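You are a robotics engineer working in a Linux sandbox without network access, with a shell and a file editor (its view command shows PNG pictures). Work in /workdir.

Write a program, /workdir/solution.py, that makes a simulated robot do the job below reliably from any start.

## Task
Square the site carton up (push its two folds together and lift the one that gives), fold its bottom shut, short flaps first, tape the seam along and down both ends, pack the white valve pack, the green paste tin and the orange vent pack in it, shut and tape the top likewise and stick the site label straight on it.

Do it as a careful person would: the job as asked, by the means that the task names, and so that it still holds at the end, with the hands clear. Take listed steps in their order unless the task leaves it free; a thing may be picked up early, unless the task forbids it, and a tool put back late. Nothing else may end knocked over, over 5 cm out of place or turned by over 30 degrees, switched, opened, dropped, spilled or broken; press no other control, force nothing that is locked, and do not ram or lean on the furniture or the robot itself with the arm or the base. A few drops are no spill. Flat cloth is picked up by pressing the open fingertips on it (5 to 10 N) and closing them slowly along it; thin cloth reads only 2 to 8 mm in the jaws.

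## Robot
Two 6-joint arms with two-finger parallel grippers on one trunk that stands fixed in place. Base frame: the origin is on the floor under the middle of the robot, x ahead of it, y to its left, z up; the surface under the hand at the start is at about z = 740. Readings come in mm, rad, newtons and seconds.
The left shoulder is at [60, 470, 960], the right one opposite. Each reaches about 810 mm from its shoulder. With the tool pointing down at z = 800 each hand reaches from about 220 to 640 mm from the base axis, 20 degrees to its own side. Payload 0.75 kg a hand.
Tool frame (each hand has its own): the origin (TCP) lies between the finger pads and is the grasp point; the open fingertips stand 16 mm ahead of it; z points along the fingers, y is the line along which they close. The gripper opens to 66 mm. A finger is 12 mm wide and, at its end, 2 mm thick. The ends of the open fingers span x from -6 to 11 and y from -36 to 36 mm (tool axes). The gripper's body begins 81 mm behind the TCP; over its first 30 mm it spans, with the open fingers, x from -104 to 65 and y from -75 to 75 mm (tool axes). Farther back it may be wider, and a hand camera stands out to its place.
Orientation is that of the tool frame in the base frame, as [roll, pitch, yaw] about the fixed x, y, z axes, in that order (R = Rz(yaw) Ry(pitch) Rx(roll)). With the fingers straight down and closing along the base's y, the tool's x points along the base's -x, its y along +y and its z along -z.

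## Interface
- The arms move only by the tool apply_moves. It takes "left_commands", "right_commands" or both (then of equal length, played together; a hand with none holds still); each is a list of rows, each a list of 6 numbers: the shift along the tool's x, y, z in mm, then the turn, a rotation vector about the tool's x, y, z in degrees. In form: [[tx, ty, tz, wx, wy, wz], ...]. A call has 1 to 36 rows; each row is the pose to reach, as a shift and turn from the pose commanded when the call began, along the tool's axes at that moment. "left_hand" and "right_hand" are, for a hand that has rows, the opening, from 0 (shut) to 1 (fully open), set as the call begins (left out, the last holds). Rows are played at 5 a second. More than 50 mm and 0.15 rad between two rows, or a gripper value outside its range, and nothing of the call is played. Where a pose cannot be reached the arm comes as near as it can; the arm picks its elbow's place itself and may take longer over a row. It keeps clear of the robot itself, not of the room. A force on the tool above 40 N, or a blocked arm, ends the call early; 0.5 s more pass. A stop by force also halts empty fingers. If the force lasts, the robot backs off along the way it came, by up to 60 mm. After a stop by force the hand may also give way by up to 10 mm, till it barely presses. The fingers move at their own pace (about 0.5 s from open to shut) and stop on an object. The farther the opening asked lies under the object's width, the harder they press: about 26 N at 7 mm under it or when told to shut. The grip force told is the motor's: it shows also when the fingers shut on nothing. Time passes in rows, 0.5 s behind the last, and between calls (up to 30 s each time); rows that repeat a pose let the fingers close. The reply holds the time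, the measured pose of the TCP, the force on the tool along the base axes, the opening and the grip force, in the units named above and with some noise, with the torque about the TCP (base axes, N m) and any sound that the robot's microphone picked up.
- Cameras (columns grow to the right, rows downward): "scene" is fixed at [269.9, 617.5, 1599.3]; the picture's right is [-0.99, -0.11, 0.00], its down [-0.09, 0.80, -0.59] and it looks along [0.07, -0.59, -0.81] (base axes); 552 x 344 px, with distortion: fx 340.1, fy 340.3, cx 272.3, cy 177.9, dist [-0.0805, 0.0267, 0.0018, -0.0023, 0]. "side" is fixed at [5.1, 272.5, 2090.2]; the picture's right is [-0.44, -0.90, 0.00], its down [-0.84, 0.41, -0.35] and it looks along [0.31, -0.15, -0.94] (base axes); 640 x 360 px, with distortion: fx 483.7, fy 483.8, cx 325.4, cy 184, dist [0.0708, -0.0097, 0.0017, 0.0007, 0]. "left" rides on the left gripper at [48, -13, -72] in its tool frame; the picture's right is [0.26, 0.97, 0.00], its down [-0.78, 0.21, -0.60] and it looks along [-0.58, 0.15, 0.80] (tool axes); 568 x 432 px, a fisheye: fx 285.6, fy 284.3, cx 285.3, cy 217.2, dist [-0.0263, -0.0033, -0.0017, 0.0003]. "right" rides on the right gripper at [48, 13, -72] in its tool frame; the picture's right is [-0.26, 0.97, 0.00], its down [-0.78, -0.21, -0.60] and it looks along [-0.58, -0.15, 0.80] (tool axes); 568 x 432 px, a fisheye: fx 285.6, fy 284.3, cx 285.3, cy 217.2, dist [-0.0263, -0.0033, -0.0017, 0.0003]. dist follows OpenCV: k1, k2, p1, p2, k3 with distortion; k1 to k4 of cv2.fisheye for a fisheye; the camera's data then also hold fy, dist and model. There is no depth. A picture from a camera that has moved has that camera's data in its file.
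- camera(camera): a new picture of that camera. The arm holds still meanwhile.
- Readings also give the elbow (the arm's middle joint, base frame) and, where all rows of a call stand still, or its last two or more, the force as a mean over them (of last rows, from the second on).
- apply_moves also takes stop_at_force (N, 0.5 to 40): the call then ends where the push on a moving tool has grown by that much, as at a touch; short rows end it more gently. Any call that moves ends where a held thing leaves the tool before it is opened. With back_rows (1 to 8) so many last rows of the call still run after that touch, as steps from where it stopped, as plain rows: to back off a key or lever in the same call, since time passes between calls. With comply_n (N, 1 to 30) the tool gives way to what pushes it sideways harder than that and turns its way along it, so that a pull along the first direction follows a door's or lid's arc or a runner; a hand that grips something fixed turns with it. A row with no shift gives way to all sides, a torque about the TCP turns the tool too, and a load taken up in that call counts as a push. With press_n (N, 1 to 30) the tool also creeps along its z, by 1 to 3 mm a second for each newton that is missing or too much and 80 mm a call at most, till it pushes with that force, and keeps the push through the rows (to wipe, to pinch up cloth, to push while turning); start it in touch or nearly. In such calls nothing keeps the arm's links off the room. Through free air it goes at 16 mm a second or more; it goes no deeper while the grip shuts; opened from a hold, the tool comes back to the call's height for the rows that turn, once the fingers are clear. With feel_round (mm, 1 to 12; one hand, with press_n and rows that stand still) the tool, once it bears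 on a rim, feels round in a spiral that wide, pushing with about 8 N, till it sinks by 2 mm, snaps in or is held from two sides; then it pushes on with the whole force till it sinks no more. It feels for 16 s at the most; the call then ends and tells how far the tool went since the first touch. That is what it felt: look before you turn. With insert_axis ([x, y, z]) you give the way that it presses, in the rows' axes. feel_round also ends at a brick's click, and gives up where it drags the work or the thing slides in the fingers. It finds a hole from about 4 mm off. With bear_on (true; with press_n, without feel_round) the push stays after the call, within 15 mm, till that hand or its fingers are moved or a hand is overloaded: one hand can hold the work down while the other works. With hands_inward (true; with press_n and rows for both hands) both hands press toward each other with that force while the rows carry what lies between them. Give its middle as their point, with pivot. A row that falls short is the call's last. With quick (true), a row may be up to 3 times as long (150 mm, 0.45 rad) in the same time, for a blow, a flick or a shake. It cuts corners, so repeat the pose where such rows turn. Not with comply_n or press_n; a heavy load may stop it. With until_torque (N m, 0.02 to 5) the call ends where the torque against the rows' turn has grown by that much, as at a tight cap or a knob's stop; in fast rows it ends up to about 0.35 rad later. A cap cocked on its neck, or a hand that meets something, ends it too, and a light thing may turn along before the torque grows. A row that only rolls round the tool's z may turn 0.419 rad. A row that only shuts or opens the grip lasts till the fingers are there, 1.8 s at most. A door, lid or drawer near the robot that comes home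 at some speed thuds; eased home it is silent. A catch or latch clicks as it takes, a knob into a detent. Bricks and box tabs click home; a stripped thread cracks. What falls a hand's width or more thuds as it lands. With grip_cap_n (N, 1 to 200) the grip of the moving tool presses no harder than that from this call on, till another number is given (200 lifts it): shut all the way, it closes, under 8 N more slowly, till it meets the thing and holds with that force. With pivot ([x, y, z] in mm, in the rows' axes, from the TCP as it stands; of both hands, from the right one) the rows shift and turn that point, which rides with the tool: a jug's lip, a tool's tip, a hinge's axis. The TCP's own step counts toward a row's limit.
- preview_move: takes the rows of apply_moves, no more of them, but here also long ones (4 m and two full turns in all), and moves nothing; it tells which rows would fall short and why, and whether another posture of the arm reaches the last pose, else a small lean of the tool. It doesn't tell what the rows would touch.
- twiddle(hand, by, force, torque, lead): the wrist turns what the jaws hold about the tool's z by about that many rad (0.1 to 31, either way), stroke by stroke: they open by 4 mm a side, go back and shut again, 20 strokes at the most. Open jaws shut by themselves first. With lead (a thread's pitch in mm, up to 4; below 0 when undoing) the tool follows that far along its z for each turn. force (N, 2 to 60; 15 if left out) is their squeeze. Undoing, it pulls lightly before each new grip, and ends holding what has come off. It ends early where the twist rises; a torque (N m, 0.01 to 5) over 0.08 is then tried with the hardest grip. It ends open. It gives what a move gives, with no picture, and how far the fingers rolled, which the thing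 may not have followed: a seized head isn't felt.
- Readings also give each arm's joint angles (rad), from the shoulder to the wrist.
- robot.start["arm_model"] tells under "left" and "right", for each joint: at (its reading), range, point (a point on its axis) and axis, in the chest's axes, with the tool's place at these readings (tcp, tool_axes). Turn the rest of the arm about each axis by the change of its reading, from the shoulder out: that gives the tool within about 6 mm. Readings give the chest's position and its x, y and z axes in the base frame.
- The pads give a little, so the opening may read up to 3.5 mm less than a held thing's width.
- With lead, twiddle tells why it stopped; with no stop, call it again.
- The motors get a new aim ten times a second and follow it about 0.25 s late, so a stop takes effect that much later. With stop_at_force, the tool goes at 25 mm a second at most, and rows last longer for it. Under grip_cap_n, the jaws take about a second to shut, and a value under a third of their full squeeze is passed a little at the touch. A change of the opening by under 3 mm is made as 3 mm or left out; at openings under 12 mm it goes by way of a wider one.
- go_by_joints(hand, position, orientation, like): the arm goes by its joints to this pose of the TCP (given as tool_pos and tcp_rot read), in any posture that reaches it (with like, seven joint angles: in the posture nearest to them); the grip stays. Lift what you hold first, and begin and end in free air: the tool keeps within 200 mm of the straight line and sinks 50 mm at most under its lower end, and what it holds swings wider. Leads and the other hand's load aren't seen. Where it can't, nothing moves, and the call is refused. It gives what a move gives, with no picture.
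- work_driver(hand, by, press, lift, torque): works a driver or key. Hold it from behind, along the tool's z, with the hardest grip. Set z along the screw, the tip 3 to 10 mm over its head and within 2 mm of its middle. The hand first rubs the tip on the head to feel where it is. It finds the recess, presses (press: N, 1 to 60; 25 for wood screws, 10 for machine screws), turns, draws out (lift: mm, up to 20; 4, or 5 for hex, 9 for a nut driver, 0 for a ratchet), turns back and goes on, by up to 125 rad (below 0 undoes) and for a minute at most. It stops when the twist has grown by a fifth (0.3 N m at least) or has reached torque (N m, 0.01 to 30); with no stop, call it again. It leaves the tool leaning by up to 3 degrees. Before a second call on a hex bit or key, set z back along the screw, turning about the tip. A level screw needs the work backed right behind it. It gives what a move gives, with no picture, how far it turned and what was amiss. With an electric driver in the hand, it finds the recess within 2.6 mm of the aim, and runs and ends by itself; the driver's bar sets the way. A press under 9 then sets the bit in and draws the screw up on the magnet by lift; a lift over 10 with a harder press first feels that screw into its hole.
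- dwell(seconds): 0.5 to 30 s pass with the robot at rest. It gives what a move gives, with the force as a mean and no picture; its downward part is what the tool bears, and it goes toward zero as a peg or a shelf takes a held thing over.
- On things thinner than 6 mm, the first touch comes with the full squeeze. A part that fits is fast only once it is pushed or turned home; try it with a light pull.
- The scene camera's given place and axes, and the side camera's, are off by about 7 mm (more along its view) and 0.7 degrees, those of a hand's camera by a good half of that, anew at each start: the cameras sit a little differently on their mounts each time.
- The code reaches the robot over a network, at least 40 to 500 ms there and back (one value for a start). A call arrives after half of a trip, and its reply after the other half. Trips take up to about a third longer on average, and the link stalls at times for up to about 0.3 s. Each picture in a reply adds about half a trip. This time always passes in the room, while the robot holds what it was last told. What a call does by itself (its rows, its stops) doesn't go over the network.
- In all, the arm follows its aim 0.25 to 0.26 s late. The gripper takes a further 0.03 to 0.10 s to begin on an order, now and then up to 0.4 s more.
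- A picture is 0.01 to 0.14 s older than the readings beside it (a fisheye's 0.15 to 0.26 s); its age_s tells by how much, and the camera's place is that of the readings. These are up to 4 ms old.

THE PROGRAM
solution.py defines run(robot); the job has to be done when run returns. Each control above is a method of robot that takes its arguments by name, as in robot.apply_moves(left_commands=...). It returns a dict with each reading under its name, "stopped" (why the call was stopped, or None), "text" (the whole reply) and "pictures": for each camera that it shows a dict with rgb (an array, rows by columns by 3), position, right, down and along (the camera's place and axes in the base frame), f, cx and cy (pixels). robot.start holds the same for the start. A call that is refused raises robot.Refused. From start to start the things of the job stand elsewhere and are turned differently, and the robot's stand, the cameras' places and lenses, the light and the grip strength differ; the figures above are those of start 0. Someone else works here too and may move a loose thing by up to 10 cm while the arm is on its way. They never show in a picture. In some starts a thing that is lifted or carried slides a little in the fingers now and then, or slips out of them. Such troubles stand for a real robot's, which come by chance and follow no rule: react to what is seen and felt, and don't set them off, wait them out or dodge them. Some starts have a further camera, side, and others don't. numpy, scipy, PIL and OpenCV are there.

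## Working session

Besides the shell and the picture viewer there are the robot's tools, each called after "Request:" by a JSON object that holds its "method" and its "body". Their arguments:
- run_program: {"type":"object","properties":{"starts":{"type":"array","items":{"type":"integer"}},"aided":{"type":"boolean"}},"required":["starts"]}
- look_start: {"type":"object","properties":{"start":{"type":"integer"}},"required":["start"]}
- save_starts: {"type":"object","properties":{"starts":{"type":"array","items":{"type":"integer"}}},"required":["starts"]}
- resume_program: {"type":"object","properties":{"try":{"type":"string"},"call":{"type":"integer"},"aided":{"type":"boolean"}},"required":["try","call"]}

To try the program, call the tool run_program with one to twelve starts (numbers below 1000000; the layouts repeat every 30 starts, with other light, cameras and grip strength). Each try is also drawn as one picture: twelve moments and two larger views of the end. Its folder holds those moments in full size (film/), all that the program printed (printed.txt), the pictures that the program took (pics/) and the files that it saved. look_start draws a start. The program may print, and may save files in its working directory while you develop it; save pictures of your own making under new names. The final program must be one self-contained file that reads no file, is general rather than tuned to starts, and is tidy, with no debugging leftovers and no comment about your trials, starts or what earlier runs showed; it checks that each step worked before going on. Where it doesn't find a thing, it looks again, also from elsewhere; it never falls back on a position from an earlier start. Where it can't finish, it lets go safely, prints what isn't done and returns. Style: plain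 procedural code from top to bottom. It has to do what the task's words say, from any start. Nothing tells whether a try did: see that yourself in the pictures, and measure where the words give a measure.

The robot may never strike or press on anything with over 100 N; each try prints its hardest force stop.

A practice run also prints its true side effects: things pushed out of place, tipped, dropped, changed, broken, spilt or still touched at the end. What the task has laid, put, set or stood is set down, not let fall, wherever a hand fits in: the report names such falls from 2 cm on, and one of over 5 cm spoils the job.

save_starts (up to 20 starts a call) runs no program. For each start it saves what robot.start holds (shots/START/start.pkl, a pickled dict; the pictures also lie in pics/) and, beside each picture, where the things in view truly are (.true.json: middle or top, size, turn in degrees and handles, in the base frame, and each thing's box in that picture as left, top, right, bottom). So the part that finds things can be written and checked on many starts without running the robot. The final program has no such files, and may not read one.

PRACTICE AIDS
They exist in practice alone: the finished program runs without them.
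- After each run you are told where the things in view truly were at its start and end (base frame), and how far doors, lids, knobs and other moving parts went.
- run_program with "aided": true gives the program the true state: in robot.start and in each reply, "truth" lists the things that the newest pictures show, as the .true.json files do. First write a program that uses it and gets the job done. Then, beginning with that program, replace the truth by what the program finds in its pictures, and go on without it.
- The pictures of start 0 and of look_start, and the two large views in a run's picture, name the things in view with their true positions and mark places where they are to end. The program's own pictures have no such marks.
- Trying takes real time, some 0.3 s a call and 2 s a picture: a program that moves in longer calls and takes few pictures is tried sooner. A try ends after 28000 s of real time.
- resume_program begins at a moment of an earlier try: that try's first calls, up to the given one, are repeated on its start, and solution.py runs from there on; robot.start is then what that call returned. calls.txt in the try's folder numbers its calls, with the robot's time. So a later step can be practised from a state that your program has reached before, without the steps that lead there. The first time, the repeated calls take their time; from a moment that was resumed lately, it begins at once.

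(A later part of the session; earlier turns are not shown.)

View /workdir/view/a.png

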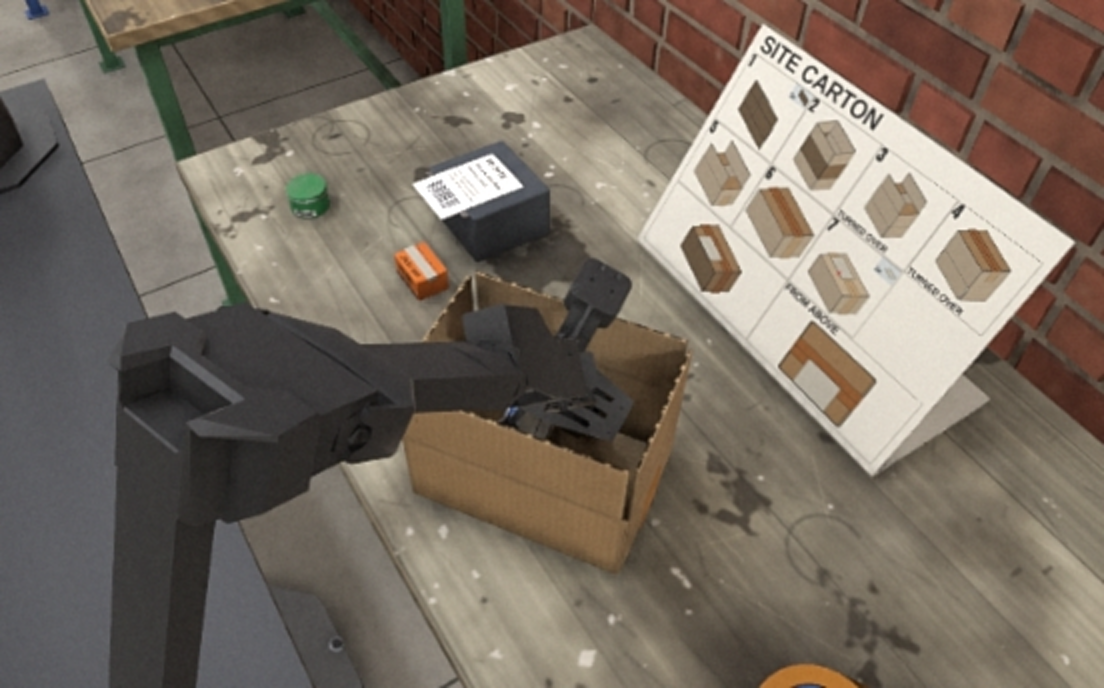

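```bash
cd /workdir && ls && cat /tmp/t17.py && cat tools/rebuilt.py && wc -l src/*.py solution.py && ls -d tries/* 2>/dev/null | tail -20
```

```text
__pycache__
data
dev.py
old
pics
runs
shots
solution.py
src
start0
state
tools
view
import sys; sys.path.insert(0,'/workdir/tools')
from rebuilt import *
np.set_printoptions(precision=2)
d='120_start600017'; rebuild(d); N=names(d); name='valve pack'
print(S['at'][name][:2,3], S['edge'])
ims=[]
for a,b,c in (('585_left','588_right','592_left'),('604_left','607_right','611_right'),('627_left','630_right','634_right'),('650_left','653_right','657_right'),('672_left','675_right','679_right'),('695_left','698_right','702_right'),('717_left','720_right','725_right')):
    ok=find(name,[pic(d,a),pic(d,b)],S['at'][name],150); T=S['at'][name]; v=pic(d,c)
    numbers,share,sd=fit(lambda p: shape(name, placed(*p)), [*T[:2, 3], yaw_of(T)],[5,5,3],[v],[name],8,8)
    r=rim_profiles(shape(name,placed(*numbers)),v,[],3,8)
    print(c,ok,T[:2,3],round(yaw_of(T),1),size_of(name),'->',numbers,'share %.2f'%share,sd,len(r['index']),r['score'].max(1).round(2))
    if c in('611_right','634_right'): ims+= [draw(v,shape(name,T),2)[560:,300:1100],draw(v,shape(name,placed(*numbers)),2)[560:,300:1100]]
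    if c=='611_right': t=tones(v); print('tones top',t[20,110],t[30,150],'bench',t[80,150]); S['mishaps']=1
cv2.imwrite('view/a.png',np.vstack([np.hstack(ims[:2]),np.hstack(ims[2:])]))
"""state of a built-file run, from its survey pictures"""
import sys,os,types; sys.path.insert(0,'/workdir')
import dev; from dev import *
def pic(d,n,width=64.5,other_q=None):
    hand=n.split('_')[1]; v=json.load(open(f'/workdir/runs/{d}/pics/{n}.json')); v['rgb']=cv2.imread(f'/workdir/runs/{d}/pics/{n}.png')[...,::-1].copy(); v['name']=hand
    v['read']=from_motors(hand,told_place(v)@inv(S['told_mount'][hand])); v['place']=place_of(v)
    v['arms']=arm_balls(hand,v['read']+S['offset'][hand],width,False)
    if other_q is not None: v['arms']=np.vstack([v['arms'],arm_balls(other(hand),other_q,64.5,False)])
    return v
def names(d): return sorted((os.path.basename(p)[:-4] for p in glob.glob(f'/workdir/runs/{d}/pics/*.png') if not os.path.basename(p).startswith('000')),key=lambda n:int(n.split('_')[0]))
def rebuild(d):
    f=f'/workdir/state/rebuilt_{d}.pkl'
    if os.path.exists(f): S.update(pickle.load(open(f,'rb'))); S['robot']=types.SimpleNamespace(truth={},n=0); return
    st=pickle.load(open(f"/workdir/shots/{d.split('start')[1]}/start.pkl",'rb')); begin(types.SimpleNamespace(start=st,truth={},n=0))
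    V=[pic(d,n,other_q=PARKED) for n in names(d)[:14]]; print('calibrated',calibrate(V))
    dev.survey=lambda:V; dev.take_stock()
    pickle.dump({k:v for k,v in S.items() if k!='robot'},open(f,'wb'))
   556 src/a_core.py
   191 src/b_room.py
    60 src/c_carton.py
   172 src/d_sight.py
   154 src/e_things.py
   134 src/f_poses.py
   273 src/g_plans.py
   138 src/h_look.py
   376 src/i_goods.py
   246 src/j_square.py
   245 src/k_fold.py
   120 src/l_pack.py
   105 src/z_run.py
  2770 solution.py
  5540 total
```

```bash
cd /workdir && cat src/h_look.py
```

```text
# ---------------------------------------------------------------- looking again

def aimed(hand, target, way, roll):
    """The tool pose whose camera sees a point past the fingers, at the end of a way from it."""
    rotation = axes(way, x=-Z) @ turn(roll * Z) @ turn(17 * Y)
    return pose(target - way - rotation @ S["mount"][hand][:3, 3], rotation)


def first_sight(hand, poses):
    """A list with one picture, from the first of some poses that has room; an empty one if none has."""
    beside = arm_balls(other(hand), S["aim"][other(hand)])
    rating, (T,) = choose(lambda T: margin(hand, [T], (), 66, beside), ((T,) for T in poses), 35)
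    if rating < 10:
        return []
    travel(hand, T, width=66)
    return [look(hand)]


def peer(hand, target, away=380.0, bearing=0.0):
    """Look at a point from some way off; the bearing counts from the arm's own."""
    heading = bearing + np.degrees(np.arctan2(*(target - SHOULDER[hand][:3, 3])[1::-1]))
    options = product((0, 60, 130), (0, 20, -20, 40, -40), (55, 45, 65, 35), (0, 50, -50))
    return first_sight(hand, (aimed(hand, target, (away + farther) * turn((heading + aside) * Z) @ turn(slope * Y) @ X, roll)
                              for farther, aside, slope, roll in options))


def see(name, hands=(L, R)):
    """Find a thing anew, near where it last was: first from close by, then from farther off and from other sides."""
    for away, bearing in ((300, 0), (420, 35), (480, -35)):
        target = at(S["at"][name], 30 * Z)
        views = [view for hand in hands for view in peer(hand, target, away + 100 * (name == "flat carton"), bearing)]
        if views and find(name, views, S["at"][name], 150 if away < 450 else 300):
            return S["at"][name]
    raise Trouble(f"the {name} was not found again")


def search(name):
    """Look for a thing that has fallen: round the place where it fell, and then all along the bench."""
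    fell = S["at"][name]
    for target in [fell[:3, 3]] + [np.array([S["edge"] + 190, y, BENCH]) for y in
                                   sorted(range(-650, 500, 280), key=lambda y: abs(y - fell[1, 3]))]:
        hands = [hand for hand in SIDE if abs(target[1] - SHOULDER[hand][1, 3]) < 750]
        views = [view for hand in hands for bearing in (-25, 25) for view in peer(hand, target, 450, bearing)]
        if views and find(name, views, pose(target), 260):
            views += [view for hand in hands for view in peer(hand, at(S["at"][name], 30 * Z), 320)]
            if find(name, views, S["at"][name], 80):
                return S["at"][name]
    raise Trouble(f"the {name} has fallen and was not found again")


def still_there(name, hand):
    """Whether a last look from close by shows a thing where it was seen; small differences are taken over."""
    T = S["at"][name]
    numbers, share, _ = fit(lambda p: shape(name, placed(*p)), [*T[:2, 3], yaw_of(T)],
                            [5, 5, 0.01 if is_round(name) else 3], [look(hand)], [name], 8, 8)
    if share < 0.35 or np.hypot(*(numbers[:2] - T[:2, 3])) > 12:
        return False
    note(name, placed(*numbers))
    return True


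def note_carton(box):
    S["carton"], S["room"]["carton"] = box, as_blocks(carton_parts(box))
    return box


def fit_carton(box, views, play_mm=15.0, flaps=(10, 10, 10, 10)):
    """Fit the carton to some pictures, where it may have moved by some mm and its upper flaps by some degrees."""
    K = shifted(box["K"], (BENCH - min(T[2, 3] - np.abs(T[2, :3]) @ half for T, _, half, _ in carton_parts(box))) * Z)
    flaps = np.where(box["upper"] == 90, 0, flaps)

    def varied(p):
        shear = box["shear"] + p[4]
        sink = 75 * (cosd(shear) - cosd(box["shear"])) * (K[2, 2] < 0.5)
        return carton(shifted(turned(K, K[:3, 3], p[3] * Z), p[:3] + sink * Z),
                      box["upper"] + p[5:9] * (flaps > 0), box["lower"] + p[9:], shear)

    loose = np.where(box["lower"] < 60, 6.0, 0.01)
    spread = [play_mm, play_mm, 1.0, play_mm / 2, 8.0 if loose.min() > 1 else 0.01, *np.maximum(flaps, 1e-6), *loose]
    numbers, share, _ = fit(lambda p: carton_parts(varied(p)), np.zeros(13), spread, views, CARTON, play_mm)
    return varied(numbers), share


def swing_flaps(box, views):
    """The carton with each upper flap at the angle, out of all, at which the pictures show its rims best.

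    Its side rims count less than its tip, as those of the neighbouring flaps can pass for them."""
    def evidence(side, angle):
        parts = carton_parts(dict(box, upper=np.where(np.arange(4) == side, angle, box["upper"])))
        rims = [rim_profiles(parts, view, things, 3, 10, 3 * side + 1) for view in views]
        return sum((rim["score"].max(1) - np.where(rim["free"], 0.3, 0.15))
                   @ np.where(rim["local"][:, 2] > FLAP / 2 - 1, 1, 0.4) for rim in rims if rim)

    box, things = dict(box, upper=box["upper"].copy()), room(("bench", "stand", *CARTON))
    for side in (BACK, FRONT, FAR, NEAR):
        score, angle = max((evidence(side, angle), angle) for angle in range(-30, 88, 3))
        if score > evidence(side, box["upper"][side]) + 2:
            box["upper"][side] = angle
    return box


def sweep_for_carton(box, views):
    """Fits of the carton that start from the likeliest places around where it last was."""
    K, lies = box["K"], box["K"][2, 2] < 0.5
    size = (LENGTH, 2 * STILTS) if lies else (LENGTH, WIDTH)
    top = WIDTH * np.array([-sind(box["shear"]), 0, cosd(box["shear"])]) if lies else (K[2, 3] - BENCH + 50) * Z
    slices = [((*size, 1), "card", share * top - top[0] / 2 * X, 4) for share in (0, 0.5, 1)]
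    places = spot(slices, views, K[:3, 3], np.full(2, 170), list(yaw_of(K) + np.arange(-48, 49, 8)))
    return [fit_carton(dict(box, K=pose([x, y, K[2, 3]], turn((yaw - yaw_of(K)) * Z) @ K[:3, :3])), views, 30)
            for _, (x, y, yaw) in places]


def best_fit(fits):
    return max(fits, key=lambda found: found[1])


def see_carton(box, moving=(L, R), play_mm=15.0, flaps=(10, 10, 10, 10), others=()):
    """Look at the carton, which should be about as given, or else like one of some others.

    The hands that are not moving look from where they are; after several mishaps, the others begin from another side."""
    note_carton(box)
    for bearing in np.roll((0, 30, -30), -(S["mishaps"] // 2)):
        views = [view for hand in SIDE for view in (peer(hand, box["K"][:3, 3], 400, bearing * SIDE[hand])
                                                    if hand in moving else [look(hand)])]
        seen, share = best_fit(fit_carton(guess, views, play_mm, flaps) for guess in (box, *others))
        for guess in (box, *others):
            if share < 0.78:
                tries = [(seen, share), fit_carton(guess, views, 35, flaps)]
                if len(moving) == 2:
                    tries += sweep_for_carton(guess, views)
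                seen, share = fit_carton(best_fit(tries)[0], views, 10, flaps)
        if seen["K"][2, 2] > 0.5 and max(seen["upper"][[BACK, FRONT]]) < 40:
            seen, share = best_fit([(seen, share - 0.01), fit_carton(swing_flaps(seen, views), views, 10, flaps)])
        if share > 0.62:
            return note_carton(seen)
    raise Trouble("the carton does not look as it should")
```

```bash
cd /workdir && cat src/z_run.py && cat src/e_things.py && ls runs/120_start600017/pics | sort -n | grep png | head -40 && cat runs/120_start600017/printed.txt
```

```text
# ---------------------------------------------------------------- the job

def put_gun_back():
    if "tape gun" in S["fallen"] or np.abs(gap(S["at"]["tape gun"], S["gun home"])).max() > 20:
        take_gun()
        lay_gun(around(S["gun home"]))


def park():
    for hand in SIDE:
        travel(hand, PARKED, width=66)


STEPS = (("look the bench over", take_stock),
         ("make room", prepare_squaring),
         ("square the carton up", square_up),
         ("stand it up", stand_up),
         ("fold its bottom shut", lambda: shut_end(138)),
         ("tape the bottom", lambda: tape_shut("bottom", 138)),
         ("turn it over", turn_over),
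         *((f"pack the {name}", lambda name=name: pack(name)) for name in GOODS),
         ("fold its top shut", lambda: shut_end(130)),
         ("tape the top", lambda: tape_shut("top", 130)),
         ("stick the label on", stick_label),
         ("put the tape gun back", put_gun_back),
         ("clear the hands", park))


def lift_clear(hand):
    """Take a hand away from what it touches: straight up out of the carton, or else back along its fingers."""
    T = tool(hand)
    inside = "carton" in S and (np.abs(at(inv(S["carton"]["K"]) @ T, TIP)) < [105, 70, 50]).all()
    withdraw(hand, *((0, 170) if inside else (70, 60)), 50)


def let_go():
    """After a mishap: stop pushing, put down what is still held, and take both hands clear."""
    if any(S["push"][hand].any() for hand in SIDE):
        bear({hand: 0 * Z for hand in SIDE})
    take_readings(S["robot"].dwell(seconds=1.5))
    for hand in SIDE:
        trust_reading(hand)
    holder, name, taken = S.get("in hand", (None, None, None))
    if holder and opening(holder) < 12:
        del S["in hand"]
        S["at"][name] = placed(*(tool(holder) @ inv(taken))[:2, 3], 0)
        S["fallen"].add(name)
        holder = None
    for hand in SIDE:
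        if hand != holder:
            carry(hand)
            set_grip(hand, min(66, opening(hand) + 24), grip_cap_n=200)
            if np.abs(joints(hand) - PARKED).max() > 0.1:
                lift_clear(hand)
    if holder:
        withdraw(holder, 0, 170 if name in GOODS and "carton" in S else 40)
        if name in GOODS:
            set_back()
        else:
            lay_gun(around(S["at"][name]))
    park()


def gather():
    """Find again what has slipped out of a hand. A gun that cannot be laid right is left, so that other steps can go on."""
    for name in sorted(S["fallen"] & set(GOODS)):
        if "carton" in S and see_carton(S["carton"]) and seen_inside(name):
            S["packed"].add(name)
        else:
            search(name)
        S["fallen"].remove(name)
    if "tape gun" in S["fallen"] and S.setdefault("gun tries", 0) < 3:
        S["gun tries"] += 1
        recover_gun()
        S["gun tries"] = 0


def attempt(step):
    """Do a step; after a mishap, free the hands and begin it anew from what is then seen."""
    for S["mishaps"] in range(6):
        try:
            gather()
            return step()
        except (Trouble, S["robot"].Refused) as trouble:
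            print("Mishap:", trouble)
            for _ in range(3):
                try:
                    let_go()
                    break
                except (Trouble, S["robot"].Refused) as further:
                    print("While letting go:", further)
    raise Trouble("too many mishaps")


def run(robot):
    begin(robot)
    for k, (name, step) in enumerate(STEPS):
        try:
            attempt(step)
        except Trouble:
            print("Not done:", "; ".join(name for name, _ in STEPS[k:]))
            return
    print("Not done for certain: " + "; ".join(S["doubts"]) if S["doubts"] else "The carton is packed, taped and labelled.")


# ---------------------------------------------------------------- finding the things

# Each thing's parts (size, colour, middle, corners), in a frame that lies on the bench under it.
THINGS = {
    "flat carton": [((372, 254, 9), "card", (0, 0, 4.5), 4)],
    "feeder": [((114, 76, 1), "white", (0, 0, 75.2), 4), ((110, 120, 74), "slate", (32, 0, 37), 4)],
    "tape gun": [((133, 21, 30), "blue", (-87, -18, 29), 4), ((74, 74, 1), "blue", (34, 8, 53.5), 20),
                 ((110, 110, 48), "tape", (34, 8, 29), 24), ((25, 25, 50), "dark", (141, -50, 29), 12)],
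    "leaflet": [((50, 420, 1), "white", (25, 0, 0), 4)],
    "valve pack": [((95, 48, 38), "pale", (0, 0, 19), 4)],
    "paste tin": [((53, 53, 36), "green", (0, 0, 18), 16)],
    "vent pack": [((60, 42, 32), "orange", (0, 0, 16), 4), ((60, 13, 0.4), "pale", (0, 0, 32.2), 4)],
}
# How the gun may lie once it has fallen: on its proper face, on the other one, or on either edge.
GUN_LIES = [pose(height * Z, turn(pitch * Y) @ turn(roll * X))
            for height, pitch, roll in ((0, 0, 0), (51, -1, 176), (49, -22, -90), (46, -7, 90))]
# The goods on their sides or ends.
TIPPED = {
    "valve pack": [[((95, 38, 48), "pale", (0, 0, 24), 4)]],
    "paste tin": [[((50, 36, 46), "green", (0, 0, 23), 4)]],
    "vent pack": [[((60, 32, 42), "orange", (0, 0, 21), 4)], [((42, 32, 60), "orange", (0, 0, 30), 4)]],
}
GOODS = ("valve pack", "paste tin", "vent pack")


def shape(name, T):
    if name == "leaflet":
        return [part(T @ spun(-61.3 * Y), (309, 420, 1), "white", (154.5, 0, 0))]
    return [part(T, *piece) for piece in S["parts"][name]]


def is_round(name):
    return S["parts"][name][0][3] > 4


def stains(views, points, colour, screens=()):
    """How much of a colour the pictures show at an array of points, as far as some blocks do not hide them."""
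    total = weight = np.zeros(points.shape[:2])
    for view in views:
        both, inside = sampled(view, points, np.dstack([tones(view), uncovered(view)]))
        burnt = np.clip((sampled(view, points)[0][..., 0] - 225.0) / 30, 0, 1)  # near full scale, warm colours come out weak
        both[..., 0] += burnt * np.maximum(both[..., 0], 0)
        for screen in screens:
            inside &= first_hits(view["place"][:3, 3], points.reshape(-1, 3), [screen]).reshape(inside.shape) > 1
        way = points - view["place"][:3, 3]
        share = inside * (both[..., 3] > 0.9) * (view["f"] * way[..., 2] / (way ** 2).sum(2)) ** 2
        total, weight = total + share * likeness(both[..., :3], colour), weight + share
    return (total / (weight + 1e-9)).astype(np.float32)


def spot(pieces, views, middle, span, yaws, allowed=lambda points: True, places=3, screens=()):
    """The likeliest places (x, y, yaw) for a thing, by the colours of its parts' tops."""
    corner, count = np.asarray(middle[:2]) - span, (np.full(2, 2) * span / 4).astype(int)
    rim = int(max(np.hypot(*size[:2]) / 2 + np.hypot(*centre[:2]) for size, _, centre, _ in pieces) / 4) + 5
    scores = np.zeros((len(pieces), len(yaws), count[1], count[0]))
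    for piece_scores, (size, colour, centre, corners) in zip(scores, pieces):
        top = BENCH + centre[2] + size[2] / 2
        points = grid([*(corner - 4 * rim), top], 4 * X, 4 * Y, *(count + 2 * rim))
        found = stains(views, points, colour, screens) * allowed(points)
        for score, yaw in zip(piece_scores, yaws):
            T, ring, _, _ = part(placed(0, 0, yaw), size, colour, centre, corners)
            inside = np.zeros((2 * rim + 1, 2 * rim + 1), np.float32)
            polygon = 4 * at(T, np.c_[ring, 0 * ring[:, 0]])[:, :2] + 16 * rim
            cv2.fillConvexPoly(inside, polygon.astype(np.int32), 1, shift=4)
            around = cv2.dilate(inside, np.ones((9, 9))) - inside
            score += cv2.matchTemplate(found, inside / inside.sum() - around / around.sum(), cv2.TM_CCORR)
    points = grid([*corner, BENCH], 4 * X, 4 * Y, *count)
    scores = np.minimum(scores.mean(0), 3 * scores[0]) * allowed(points)
    best = []
    for _ in range(places):
        k, row, column = np.unravel_index(scores.argmax(), scores.shape)
        best.append((scores.max(), [*points[row, column, :2], yaws[k]]))
        scores *= np.linalg.norm(points - points[row, column], axis=2) > 30
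    return best


def note(name, T):
    """Remember where a thing is, also as something to keep clear of."""
    S["at"][name] = T
    S["room"][name] = as_blocks(shape(name, T))
    if name == "tape gun":
        S["room"][name].append(block(T, [90, 56, 58], [108, -34, 29]))
    if name == "feeder":
        S["room"][name] = [block(T, [116, 78, 36], [0, 0, 58]), block(T, [118, 120, 74], [26, 0, 37])]


def boxed(pieces, lie):
    """The parts of a thing that lies turned over, as upright ones of the same extent."""
    return [(np.sqrt(lie[:3, :3] ** 2 @ np.square(size)), colour, at(lie, centre), corners if abs(lie[2, 2]) > 0.9 else 4)
            for size, colour, centre, corners in pieces if lie[2, 2] > 0.9 or min(size[:1] + size[2:]) > 25]


def find(name, views, near=None, within=150):
    """Look for a thing in some pictures, near a place or all over the bench. True if it was found."""
    def allowed(points):
        free = points[..., 0] > S["edge"] - 10
        for other_name, T in S["at"].items():
            if other_name == "leaflet" != name:
                free &= (np.abs(at(inv(T), points) - 250 * X)[..., :2] > [255, 225]).any(2)
            elif other_name != name and other_name in S["room"]:
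                for size, _, centre, _ in S["parts"][other_name]:
                    free &= (np.abs(at(inv(T), points) - centre)[..., :2] > np.array(size[:2]) / 2).any(2)
        return free & (points[..., 1] < S["left edge"])

    middle, span = ((570, -100), np.array([380, 700])) if near is None else (near[:3, 3], np.full(2, within))
    yaws = {"flat carton": range(-180, 0, 4), "leaflet": range(-40, 41, 4), "feeder": range(-72, 73, 6),
            "tape gun": range(-180, 180, 6)}.get(name, range(-90, 90, 10))
    manners, tries = [(S["parts"][name], np.eye(4))], []
    favour = 0.15 if name == "vent pack" else 0.05  # for standing as it should; the vent pack's stripe lowers its score
    if name in S["fallen"] or (name in GOODS and S["mishaps"]):
        manners = product([THINGS[name], *TIPPED.get(name, [])], GUN_LIES if name == "tape gun" else [np.eye(4)])
    for k, (parts, lie) in enumerate(manners):
        S["parts"][name] = parts
        for score, guess in spot(boxed(parts, lie), views, middle, span, [0] if is_round(name) else list(yaws), allowed,
                                 5 if near is None else 3, S["room"].get("feeder", []) if name in GOODS else []):
            close = [view for view in views if in_picture(view, project(view, [*guess[:2], BENCH + 30]), -60)]
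            close.sort(key=lambda view: np.linalg.norm(view["place"][:3, 3] - [*guess[:2], BENCH]))
            numbers, share, _ = fit(lambda p: shape(name, placed(*p) @ lie), guess, [20, 20, 0.01 if is_round(name) else 10],
                                    close[:6], [name], 30 if name == "leaflet" else 14)
            tries.append((score + share + favour * (k == 0), score, share, placed(*numbers) @ lie, parts))
    _, score, share, T, S["parts"][name] = max(tries, key=lambda t: t[0])
    if score < 0.15 or share < 0.25:
        return False
    note(name, T)
    return True


def bench_edge(views, corner, outward, along, steps, length):
    """How far outward from a corner of the searched strip the bench ends: where it gets darker and colder."""
    points = grid([*corner, BENCH], 3 * outward, 8 * along, steps, length // 8)
    drops = []
    for view in views:
        both, inside = sampled(view, points, np.dstack([tones(view), uncovered(view)]))
        level, shown = both[..., :3] @ [3, 0, 1], inside & (both[..., 3] > 0.9) & (likeness(both[..., :3], "card") < 0.5)
        drops.append(np.ma.masked_array(np.clip(level[:, :-3] - level[:, 3:], -0.4, 0.4), ~(shown[:, :-3] & shown[:, 3:])))
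    drops = np.ma.concatenate(drops)
    return 3 * (np.argmax(drops.sum(0).filled(0) / (drops.count(0) + 40)) + 1.5)


def take_stock():
    """Survey the bench and find its edges and all things on it."""
    for _ in range(2):
        views = survey()
        balance(views)
        S["edge"] = 420 - bench_edge(views, (420, -550), -X, Y, 85, 900)
        S["left edge"] = 280 + bench_edge(views, (S["edge"] + 20, 280), Y, X, 130, 400)
        furnish(S["edge"])
        missing = [name for name in THINGS if not find(name, views)]
        if not missing:
            S["gun home"] = S["gun rest"] = S["at"]["tape gun"]
            return
    raise Trouble("not found on the bench: " + ", ".join(missing))
000_left.png
000_right.png
000_scene.png
000_side.png
005_left.png
009_left.png
012_left.png
017_left.png
020_left.png
024_left.png
028_left.png
034_right.png
038_right.png
041_right.png
045_right.png
049_right.png
052_right.png
056_right.png
064_left.png
068_left.png
071_left.png
075_left.png
078_left.png
082_left.png
086_left.png
091_right.png
094_right.png
098_right.png
102_right.png
105_right.png
108_right.png
112_right.png
117_left.png
120_right.png
123_left.png
127_right.png
131_left.png
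146_left.png
149_right.png
153_right.png
Tape: 227 mm along the seam, and down the ends 50 mm and 50 mm
Mishap: the valve pack is no longer where it was
Mishap: the valve pack is no longer where it was
Mishap: the valve pack is no longer where it was
Mishap: the valve pack is no longer where it was
Mishap: the valve pack is no longer where it was
Mishap: the valve pack is no longer where it was
Not done: pack the valve pack; pack the paste tin; pack the vent pack; fold its top shut; tape the top; stick the label on; put the tape gun back; clear the hands
```

```bash
cd /workdir && cat src/d_sight.py && cat src/l_pack.py
```

```text
# ---------------------------------------------------------------- fitting shapes to pictures

# Ranges of warmth, redness and lightness, each against the bench's own colour.
COLOURS = {"card": ([0.12, -0.25, -1.7], [1.2, 0.13, 0.6]), "tape": ([0.42, -0.4, -1.5], [1.5, -0.02, 0.8]),
           "orange": ([0.4, -0.12, -1.5], [1.6, 0.4, 0.6]), "green": ([-0.45, -1.5, -1.5], [0.2, -0.25, 0.8]),
           "blue": ([-1.5, -0.3, -1.5], [-0.3, 0.3, 0.6]), "white": ([-0.3, -0.1, 0.2], [-0.03, 0.15, 2.0]),
           "pale": ([-1.2, -0.15, -0.55], [-0.06, 0.2, 2.0]), "slate": ([-0.35, -0.1, -1.8], [-0.07, 0.15, -0.15]),
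           "dark": ([-0.4, -0.25, -4.0], [0.3, 0.25, -0.7])}


def tones(view):
    if "tones" not in view:
        logs = np.log((view["rgb"].astype(np.float32) + 4) / (S["white"][view["name"]] + 4))
        view["tones"] = (logs @ np.array([[0.64, 0.77, 0], [0.13, -1.41, 1], [-0.77, 0.64, 0]])).astype(np.float32)
    return view["tones"]


def likeness(shades, colour):
    low, high = COLOURS[colour]
    return np.clip(np.minimum(shades - low, high - shades) / [0.08, 0.08, 0.2] + 0.5, 0, 1).prod(-1)


def balance(views):
    """Take each camera's colour of the bench as its neutral."""
    points = grid([360, -600, BENCH], 12 * X, 12 * Y, 25, 78)
    for name in {view["name"] for view in views}:
        seen = np.vstack([shades[inside] for view in views if view["name"] == name
                          for shades, inside in [sampled(view, points)]]).astype(np.float32)
        seen = seen[(seen.min(1) > 60) & (seen.max(1) < 1.45 * seen.min(1))]
        S["white"][name] = np.median(seen, 0)


def uncovered(view):
    """The pixels that show neither of the arms."""
    if "clear" not in view:
        clear = np.ones(view["rgb"].shape[:2], np.uint8)
        balls = view["arms"]
        near = at(inv(view["place"]), balls[:, :3])
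        far = np.linalg.norm(near, axis=1)
        shown = (near[:, 2] > 0.3 * far) & (far > 1.3 * balls[:, 3] + 12)
        sizes = view["f"] * (balls[:, 3] + 3.5) / (far if view["model"] == "fisheye" else near[:, 2] + 1e-6) + 2
        for (u, v), size in zip(project(view, balls[shown, :3]), sizes[shown]):
            cv2.circle(clear, (int(u), int(v)), int(size), 0, -1)
        if view["name"] in SIDE:
            clear = cv2.morphologyEx(clear, cv2.MORPH_OPEN, np.ones((25, 25)))
        view["clear"] = clear
    return view["clear"]


def part(T, size, colour, centre=(0, 0, 0), corners=4):
    """A box, or with more corners a cylinder about z: its frame, its outline, its half size and its colour."""
    a = (np.arange(corners) + 0.5) * 360 / corners
    ring = np.column_stack([cosd(a), sind(a)]) * (np.sqrt(2) if corners == 4 else 1.01)
    return T @ pose(centre), ring * np.array(size[:2]) / 2, np.array(size, float) / 2, colour


def as_blocks(parts):
    return [(inv(T), half) for T, _, half, _ in parts]


def first_hits(eye, points, blocks):
    """For each block and point: at what share of the way from the eye to the point its ray meets the block."""
    back, half = np.array([b[0] for b in blocks]), np.array([b[1] for b in blocks])[:, None]
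    start = (back[:, :3, :3] @ eye + back[:, :3, 3])[:, None]
    way = (points - eye) @ back[:, :3, :3].transpose(0, 2, 1) + 1e-9
    a, b = (-half - start) / way, (half - start) / way
    enter, leave = np.minimum(a, b).max(2), np.maximum(a, b).min(2)
    return np.where((enter < leave) & (enter > 0), enter, np.inf)


def rim_points(parts, eye, spacing, only):
    """Points along the parts' rims as the eye sees them: part numbers, places and directions in each part."""
    out = []
    for k in range(len(parts)) if only is None else [only]:
        T, ring, half, _ = parts[k]
        e = at(inv(T), eye)
        along = np.roll(ring, -1, 0) - ring
        facing = along[:, 1] * (e[0] - ring[:, 0]) > along[:, 0] * (e[1] - ring[:, 1])
        rims = [(np.r_[ring[i], z], np.r_[along[i], 0]) for z in (-half[2], half[2])
                for i in np.flatnonzero(facing != ((e[2] - z) * z > 0))]
        rims += [(np.r_[ring[i], -half[2]], 2 * half[2] * Z) for i in np.flatnonzero(facing != np.roll(facing, 1))]
        for start, way in rims:
            count = round(np.linalg.norm(way) / spacing + 0.2)
            out += [(k, *(start + way * (i + 0.5) / count), *way) for i in range(count)]
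    out = np.array(out).reshape(-1, 7)
    return out[:, 0].astype(int), out[:, 1:4], out[:, 4:]


def carried(parts, index, local):
    frames = np.array([p[0] for p in parts])[index]
    return np.einsum("nij,nj->ni", frames[:, :3, :3], local) + frames[:, :3, 3]


def rim_profiles(parts, view, others, reach, spacing, only=None):
    """How much like a rim the picture looks at each step across the visible rims of some parts, or of only one."""
    eye = view["place"][:3, 3]
    index, local, along = rim_points(parts, eye, spacing, only)
    points = carried(parts, index, local)
    outward = np.cross(carried(parts, index, local + along) - points, points - eye)
    outward /= np.linalg.norm(outward, axis=1)[:, None] + 1e-9
    outward *= np.sign((outward * (points - carried(parts, index, 0 * local))).sum(1))[:, None]
    hits = first_hits(eye, points + 3 * outward, as_blocks(parts) + others)
    hits[index, np.arange(len(index))] = np.inf
    pixels = project(view, points)
    keep = (hits.min(0) > 1.004) & in_picture(view, pixels, reach + 3) & (points[:, 2] > BENCH - 3)
    if not keep.any():
        return None
    index, local, pixels, hits = index[keep], local[keep], pixels[keep], hits[:len(parts), keep]
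    run = project(view, carried(parts, index, local + 0.01 * along[keep])) - pixels
    run /= np.linalg.norm(run, axis=1)[:, None] + 1e-9
    normal = run[:, ::-1] * [1, -1]
    normal *= np.sign((normal * (project(view, (points + outward)[keep]) - pixels)).sum(1))[:, None]
    line = pixels[:, None] + np.arange(-reach - 2.5, reach + 3)[None, :, None] * normal[:, None]
    shades = sum(cv2.remap(tones(view), *(line + side * run[:, None]).astype(np.float32).transpose(2, 0, 1),
                           cv2.INTER_LINEAR) for side in (-1.5, -0.5, 0.5, 1.5)) / 4
    clear = cv2.remap(uncovered(view), *line.astype(np.float32).transpose(2, 0, 1), cv2.INTER_NEAREST)
    colours = np.array([p[3] for p in parts])
    like = np.zeros(clear.shape)
    for colour in set(colours[index]):
        like[colours[index] == colour] = likeness(shades[colours[index] == colour], colour)
    change = shades[:, 3:-2] - shades[:, 2:-3] + 0.5 * (shades[:, 4:-1] - shades[:, 1:-4])
    step = np.linalg.norm(change * [2, 2, 1], axis=2)
    inner, outer = (like[:, :-5] + like[:, 1:-4]) / 2, (like[:, 4:-1] + like[:, 5:]) / 2
    free = ~(np.isfinite(hits) & (colours[:, None] == colours[index])).any(0)
    gate = np.where(free[:, None], 0.15 + 0.15 * inner + 0.7 * np.maximum(inner - outer, 0), 0.5 * inner)
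    seen = (clear[:, :-5] & clear[:, 5:]) > 0
    shown = seen[:, reach]
    return dict(index=index[shown], local=local[shown], pixels=pixels[shown], normal=normal[shown], free=free[shown],
                step=step[shown], score=(gate * step / (step + 0.15) * seen)[shown])


def fit(shape, guess, spread, views, skip=(), doubt=15.0, spacing=12.0):
    """Adjust the numbers of a shape till its rims lie on those in the pictures.

    Returns the numbers, the share of the outline that was found, and how far each number may be off."""
    guess, spread = np.array(guess, float), np.array(spread, float)
    numbers, others, found, sure = guess.copy(), room(("bench", "stand", *skip)), 0.0, np.diag(spread ** -2.0)
    for span in [d for d in (doubt, doubt, doubt / 2, doubt / 4) if d > 4] + [3.0, 3.0]:
        parts, rows = shape(numbers), []
        nudged = [shape(numbers + d) for d in np.eye(len(numbers)) * 0.05]
        for view in views:
            scale = view["f"] / np.linalg.norm(parts[0][0][:3, 3] - view["place"][:3, 3])
            reach = int(np.clip(span * scale, 3, 30))
            rim = rim_profiles(parts, view, others, reach, spacing)
            if not rim or not len(rim["index"]):
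                continue
            n, step = np.arange(len(rim["index"])), rim["step"]
            peak = (step >= np.roll(step, 1, 1)) & (step >= np.roll(step, -1, 1))
            peak[:, [0, -1]] = False
            score = rim["score"] * peak * np.exp(-0.5 * np.linspace(-1, 1, 2 * reach + 1) ** 2)
            best = np.clip(score.argmax(1), 1, 2 * reach - 1)
            a, b, c = (step[n, best + i] for i in (-1, 0, 1))
            miss = best - reach + np.clip(0.5 * (a - c) / (a - 2 * b + c - 1e-9), -0.5, 0.5)
            slope = [((project(view, carried(p, rim["index"], rim["local"])) - rim["pixels"]) * rim["normal"]).sum(1) * 20
                     for p in nudged]
            noise = np.hypot(0.6, 0.8 * scale)
            rows.append(np.column_stack([miss / noise, score[n, best], rim["free"], np.full(len(n), reach / noise / 3),
                                         np.array(slope).T / noise]))
        if not rows:
            return numbers, 0.0, spread
        rows = np.vstack(rows)
        miss, strength, free, wide, slope = *rows[:, :4].T, rows[:, 4:]
        change = np.zeros(len(numbers))
        for tighten in (3, 2, 1, 1, 1):
            weight = 0.3 * strength / (1 + ((miss - slope @ change) / (tighten * wide)) ** 2) ** 2
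            sure = slope.T @ (slope * weight[:, None]) + np.diag(spread ** -2.0)
            change = np.linalg.solve(sure, slope.T @ (miss * weight) + (guess - numbers) / spread ** 2)
        numbers = numbers + change
        found = (free * (strength > 0.25) * (np.abs(miss - slope @ change) < 2)).sum() / (free.sum() + 3)
    return numbers, found, np.sqrt(np.diag(np.linalg.inv(sure)))


# ---------------------------------------------------------------- packing

def plan_taking(name, T):
    return choose(lambda heading: rate_grip(R, name, T, packing_grip(name, heading)), product(headings(name)))


def seen_inside(name):
    """Whether a look into the open carton from above shows a good in it."""
    K = S["carton"]["K"]
    views = first_sight(R, (aimed(R, at(K, [0, 15, -HEIGHT / 2]), away * turn(heading * Z) @ turn(slope * Y) @ X, roll)
                            for away, slope, heading, roll in product((300, 340), (84, 76), (35, 10, 60), (0, 30, -30))))
    score = spot(THINGS[name][:1], views, K[:3, 3], np.full(2, 130), list(yaw_of(K) + np.arange(-90, 90, 15)),
                 lambda points: (np.abs(at(inv(K), points)[..., :2]) < [95, 60]).all(2))[0][0]
    return score > 0.17


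def check_swing():
    """Look whether the valve pack, which is held off its middle, has swung down in the right hand's jaws."""
    def hanging(p):
        return inv(taken @ turned(pose(p[:3]), TIP, p[3] * Y))

    check_hold()
    _, name, taken = S["in hand"]
    if name == "valve pack":
        views = [look(R)]
        tries = [fit(lambda p: shape(name, tool(R) @ hanging(p)), [0, 0, 0, angle], [5, 2, 5, 8], views, CARTON, 12, 5)
                 for angle in range(0, 121, 15)]
        numbers, share, _ = best_fit(tries)
        if numbers[3] > 20 and share > tries[0][1] + 0.2:
            carry(R, good_balls(name, hanging(numbers)), 1.0)
            raise Trouble(f"the {name} has swung down in the fingers")


def pack(name):
    """Bring a good within the right hand's reach, and set it on the carton's floor."""
    def handy(T):
        return plan_taking(name, T)[0] > 14

    if name in S["packed"]:
        return
    S["work"] = plan_packing(MOVABLE)
    place_carton(lambda K: 99 if np.hypot(*(K - S["work"])[:2, 3]) < 15 and abs(yaw_of(K) - yaw_of(S["work"])) < 6 else 0)
    for _ in range(5):
        rating, (heading,) = plan_taking(name, see(name))
        if rating > 6:
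            break
        if not (move_good(name, handy) or shove_good(name) or move_good(name, handy, -6)):
            raise Trouble(f"the {name} cannot be brought within reach")
    take_good(R, name, packing_grip(name, heading))
    box = S["carton"]
    inward, outward = stowing(box["K"], name, 38 * (sind(box["upper"][NEAR]) - sind(box["upper"][FAR])))
    travel(R, inward[0], then=inward, speed=150)
    settle(R, inward[0])
    check_swing()
    width = opening(R)
    follow({R: inward[1:3]}, 60)
    settle(R, inward[2])
    check_swing()
    follow({R: inward[3:4]}, 40)
    if opening(R) > width + 0.7:
        raise Trouble(f"the {name} has caught on the carton")
    follow({R: inward[4:]}, 25, push={R: -1.5 * Z})
    check_hold()
    release()
    del S["room"][name]
    S["packed"].add(name)
    follow({R: outward}, 60)
    if not seen_inside(name):
        S["doubts"].append(f"the {name} was let go in the carton but not seen there")


# ---------------------------------------------------------------- the label

def check_label():
    """Measure how the label lies on the carton's top."""
    views = [view for hand in SIDE for view in peer(hand, at(S["carton"]["K"], HEIGHT / 2 * Z), 320)]
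    K = note_carton(fit_carton(S["carton"], views)[0])["K"]
    place, share, _ = fit(lambda p: [part(K @ placed(*p, HEIGHT / 2), (114, 76, 1), "white")],
                          [0, 32, 0], [20, 20, 10], views, CARTON, 20)
    print(f"Label: {place[2]:.1f} degrees askew")
    if share < 0.4 or abs(place[2]) > 6:
        S["doubts"].append("the label was not seen to lie straight on the carton")


def stick_label():
    """Peel the label off the feeder, lay it on the carton's top beside the seam and dab it down."""
    K = place_carton(lambda K: plan_label(K)[0])["K"]
    see("feeder", (L,))
    (skew,) = plan_label(K)[1]
    travel(L, peeling(skew)[0], width=24)
    settle(L, peeling(skew)[0], 1)
    follow({L: peeling(skew)[1:2]}, 30)
    settle(L, peeling(skew)[1], 1)
    set_grip(L, 0, 4, grip_cap_n=200)
    follow({L: peeling(skew)[2:]}, 30)
    if stains([look(L)], at(S["at"]["feeder"], grid([-20, -30, 75], 5 * X, 5 * Y, 15, 13)), "white").mean() > 0.6:
        raise Trouble("the label has stayed on the feeder")
    carry(L, lattice([0, 15, 25], [-35, 0, 35], [30, 70, 110], 10))
    travel(L, laying(K, -28, 80, skew), speed=130)
    settle(L, laying(K, -28, 80, skew))
    follow({L: [laying(K, x, height, skew) for x, height in ((-28, 50), (-36, 35), (-42, 18), (-44, 6))]}, 25)
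    carry(L)

    def dab(x, y, rise=0.0):
        return K @ tip_at([x, 34 + y, HEIGHT / 2 + 1 + rise], axes([0, 0.2, -1], x=-Y))

    press_down(R, dab(25, 0), 6, 0)
    set_grip(L, 7)
    follow({L: [laying(K, -74, 6, skew)]}, 20)
    follow({L: [laying(K, -104, 30, skew)]}, 40)
    travel(L, PARKED, width=66)
    for x, y in ((0, 0), (-38, 0), (-42, 24), (0, 26), (42, 24), (42, -24), (0, -26), (-42, -24)):
        ease_off(R, 14)
        follow({R: [dab(x, y, 14)]}, 80)
        follow({R: [dab(x, y)]}, 40, push={R: 0 * Z})
        bear({R: -8 * Z})
    ease_off(R, 60)
    check_label()
```

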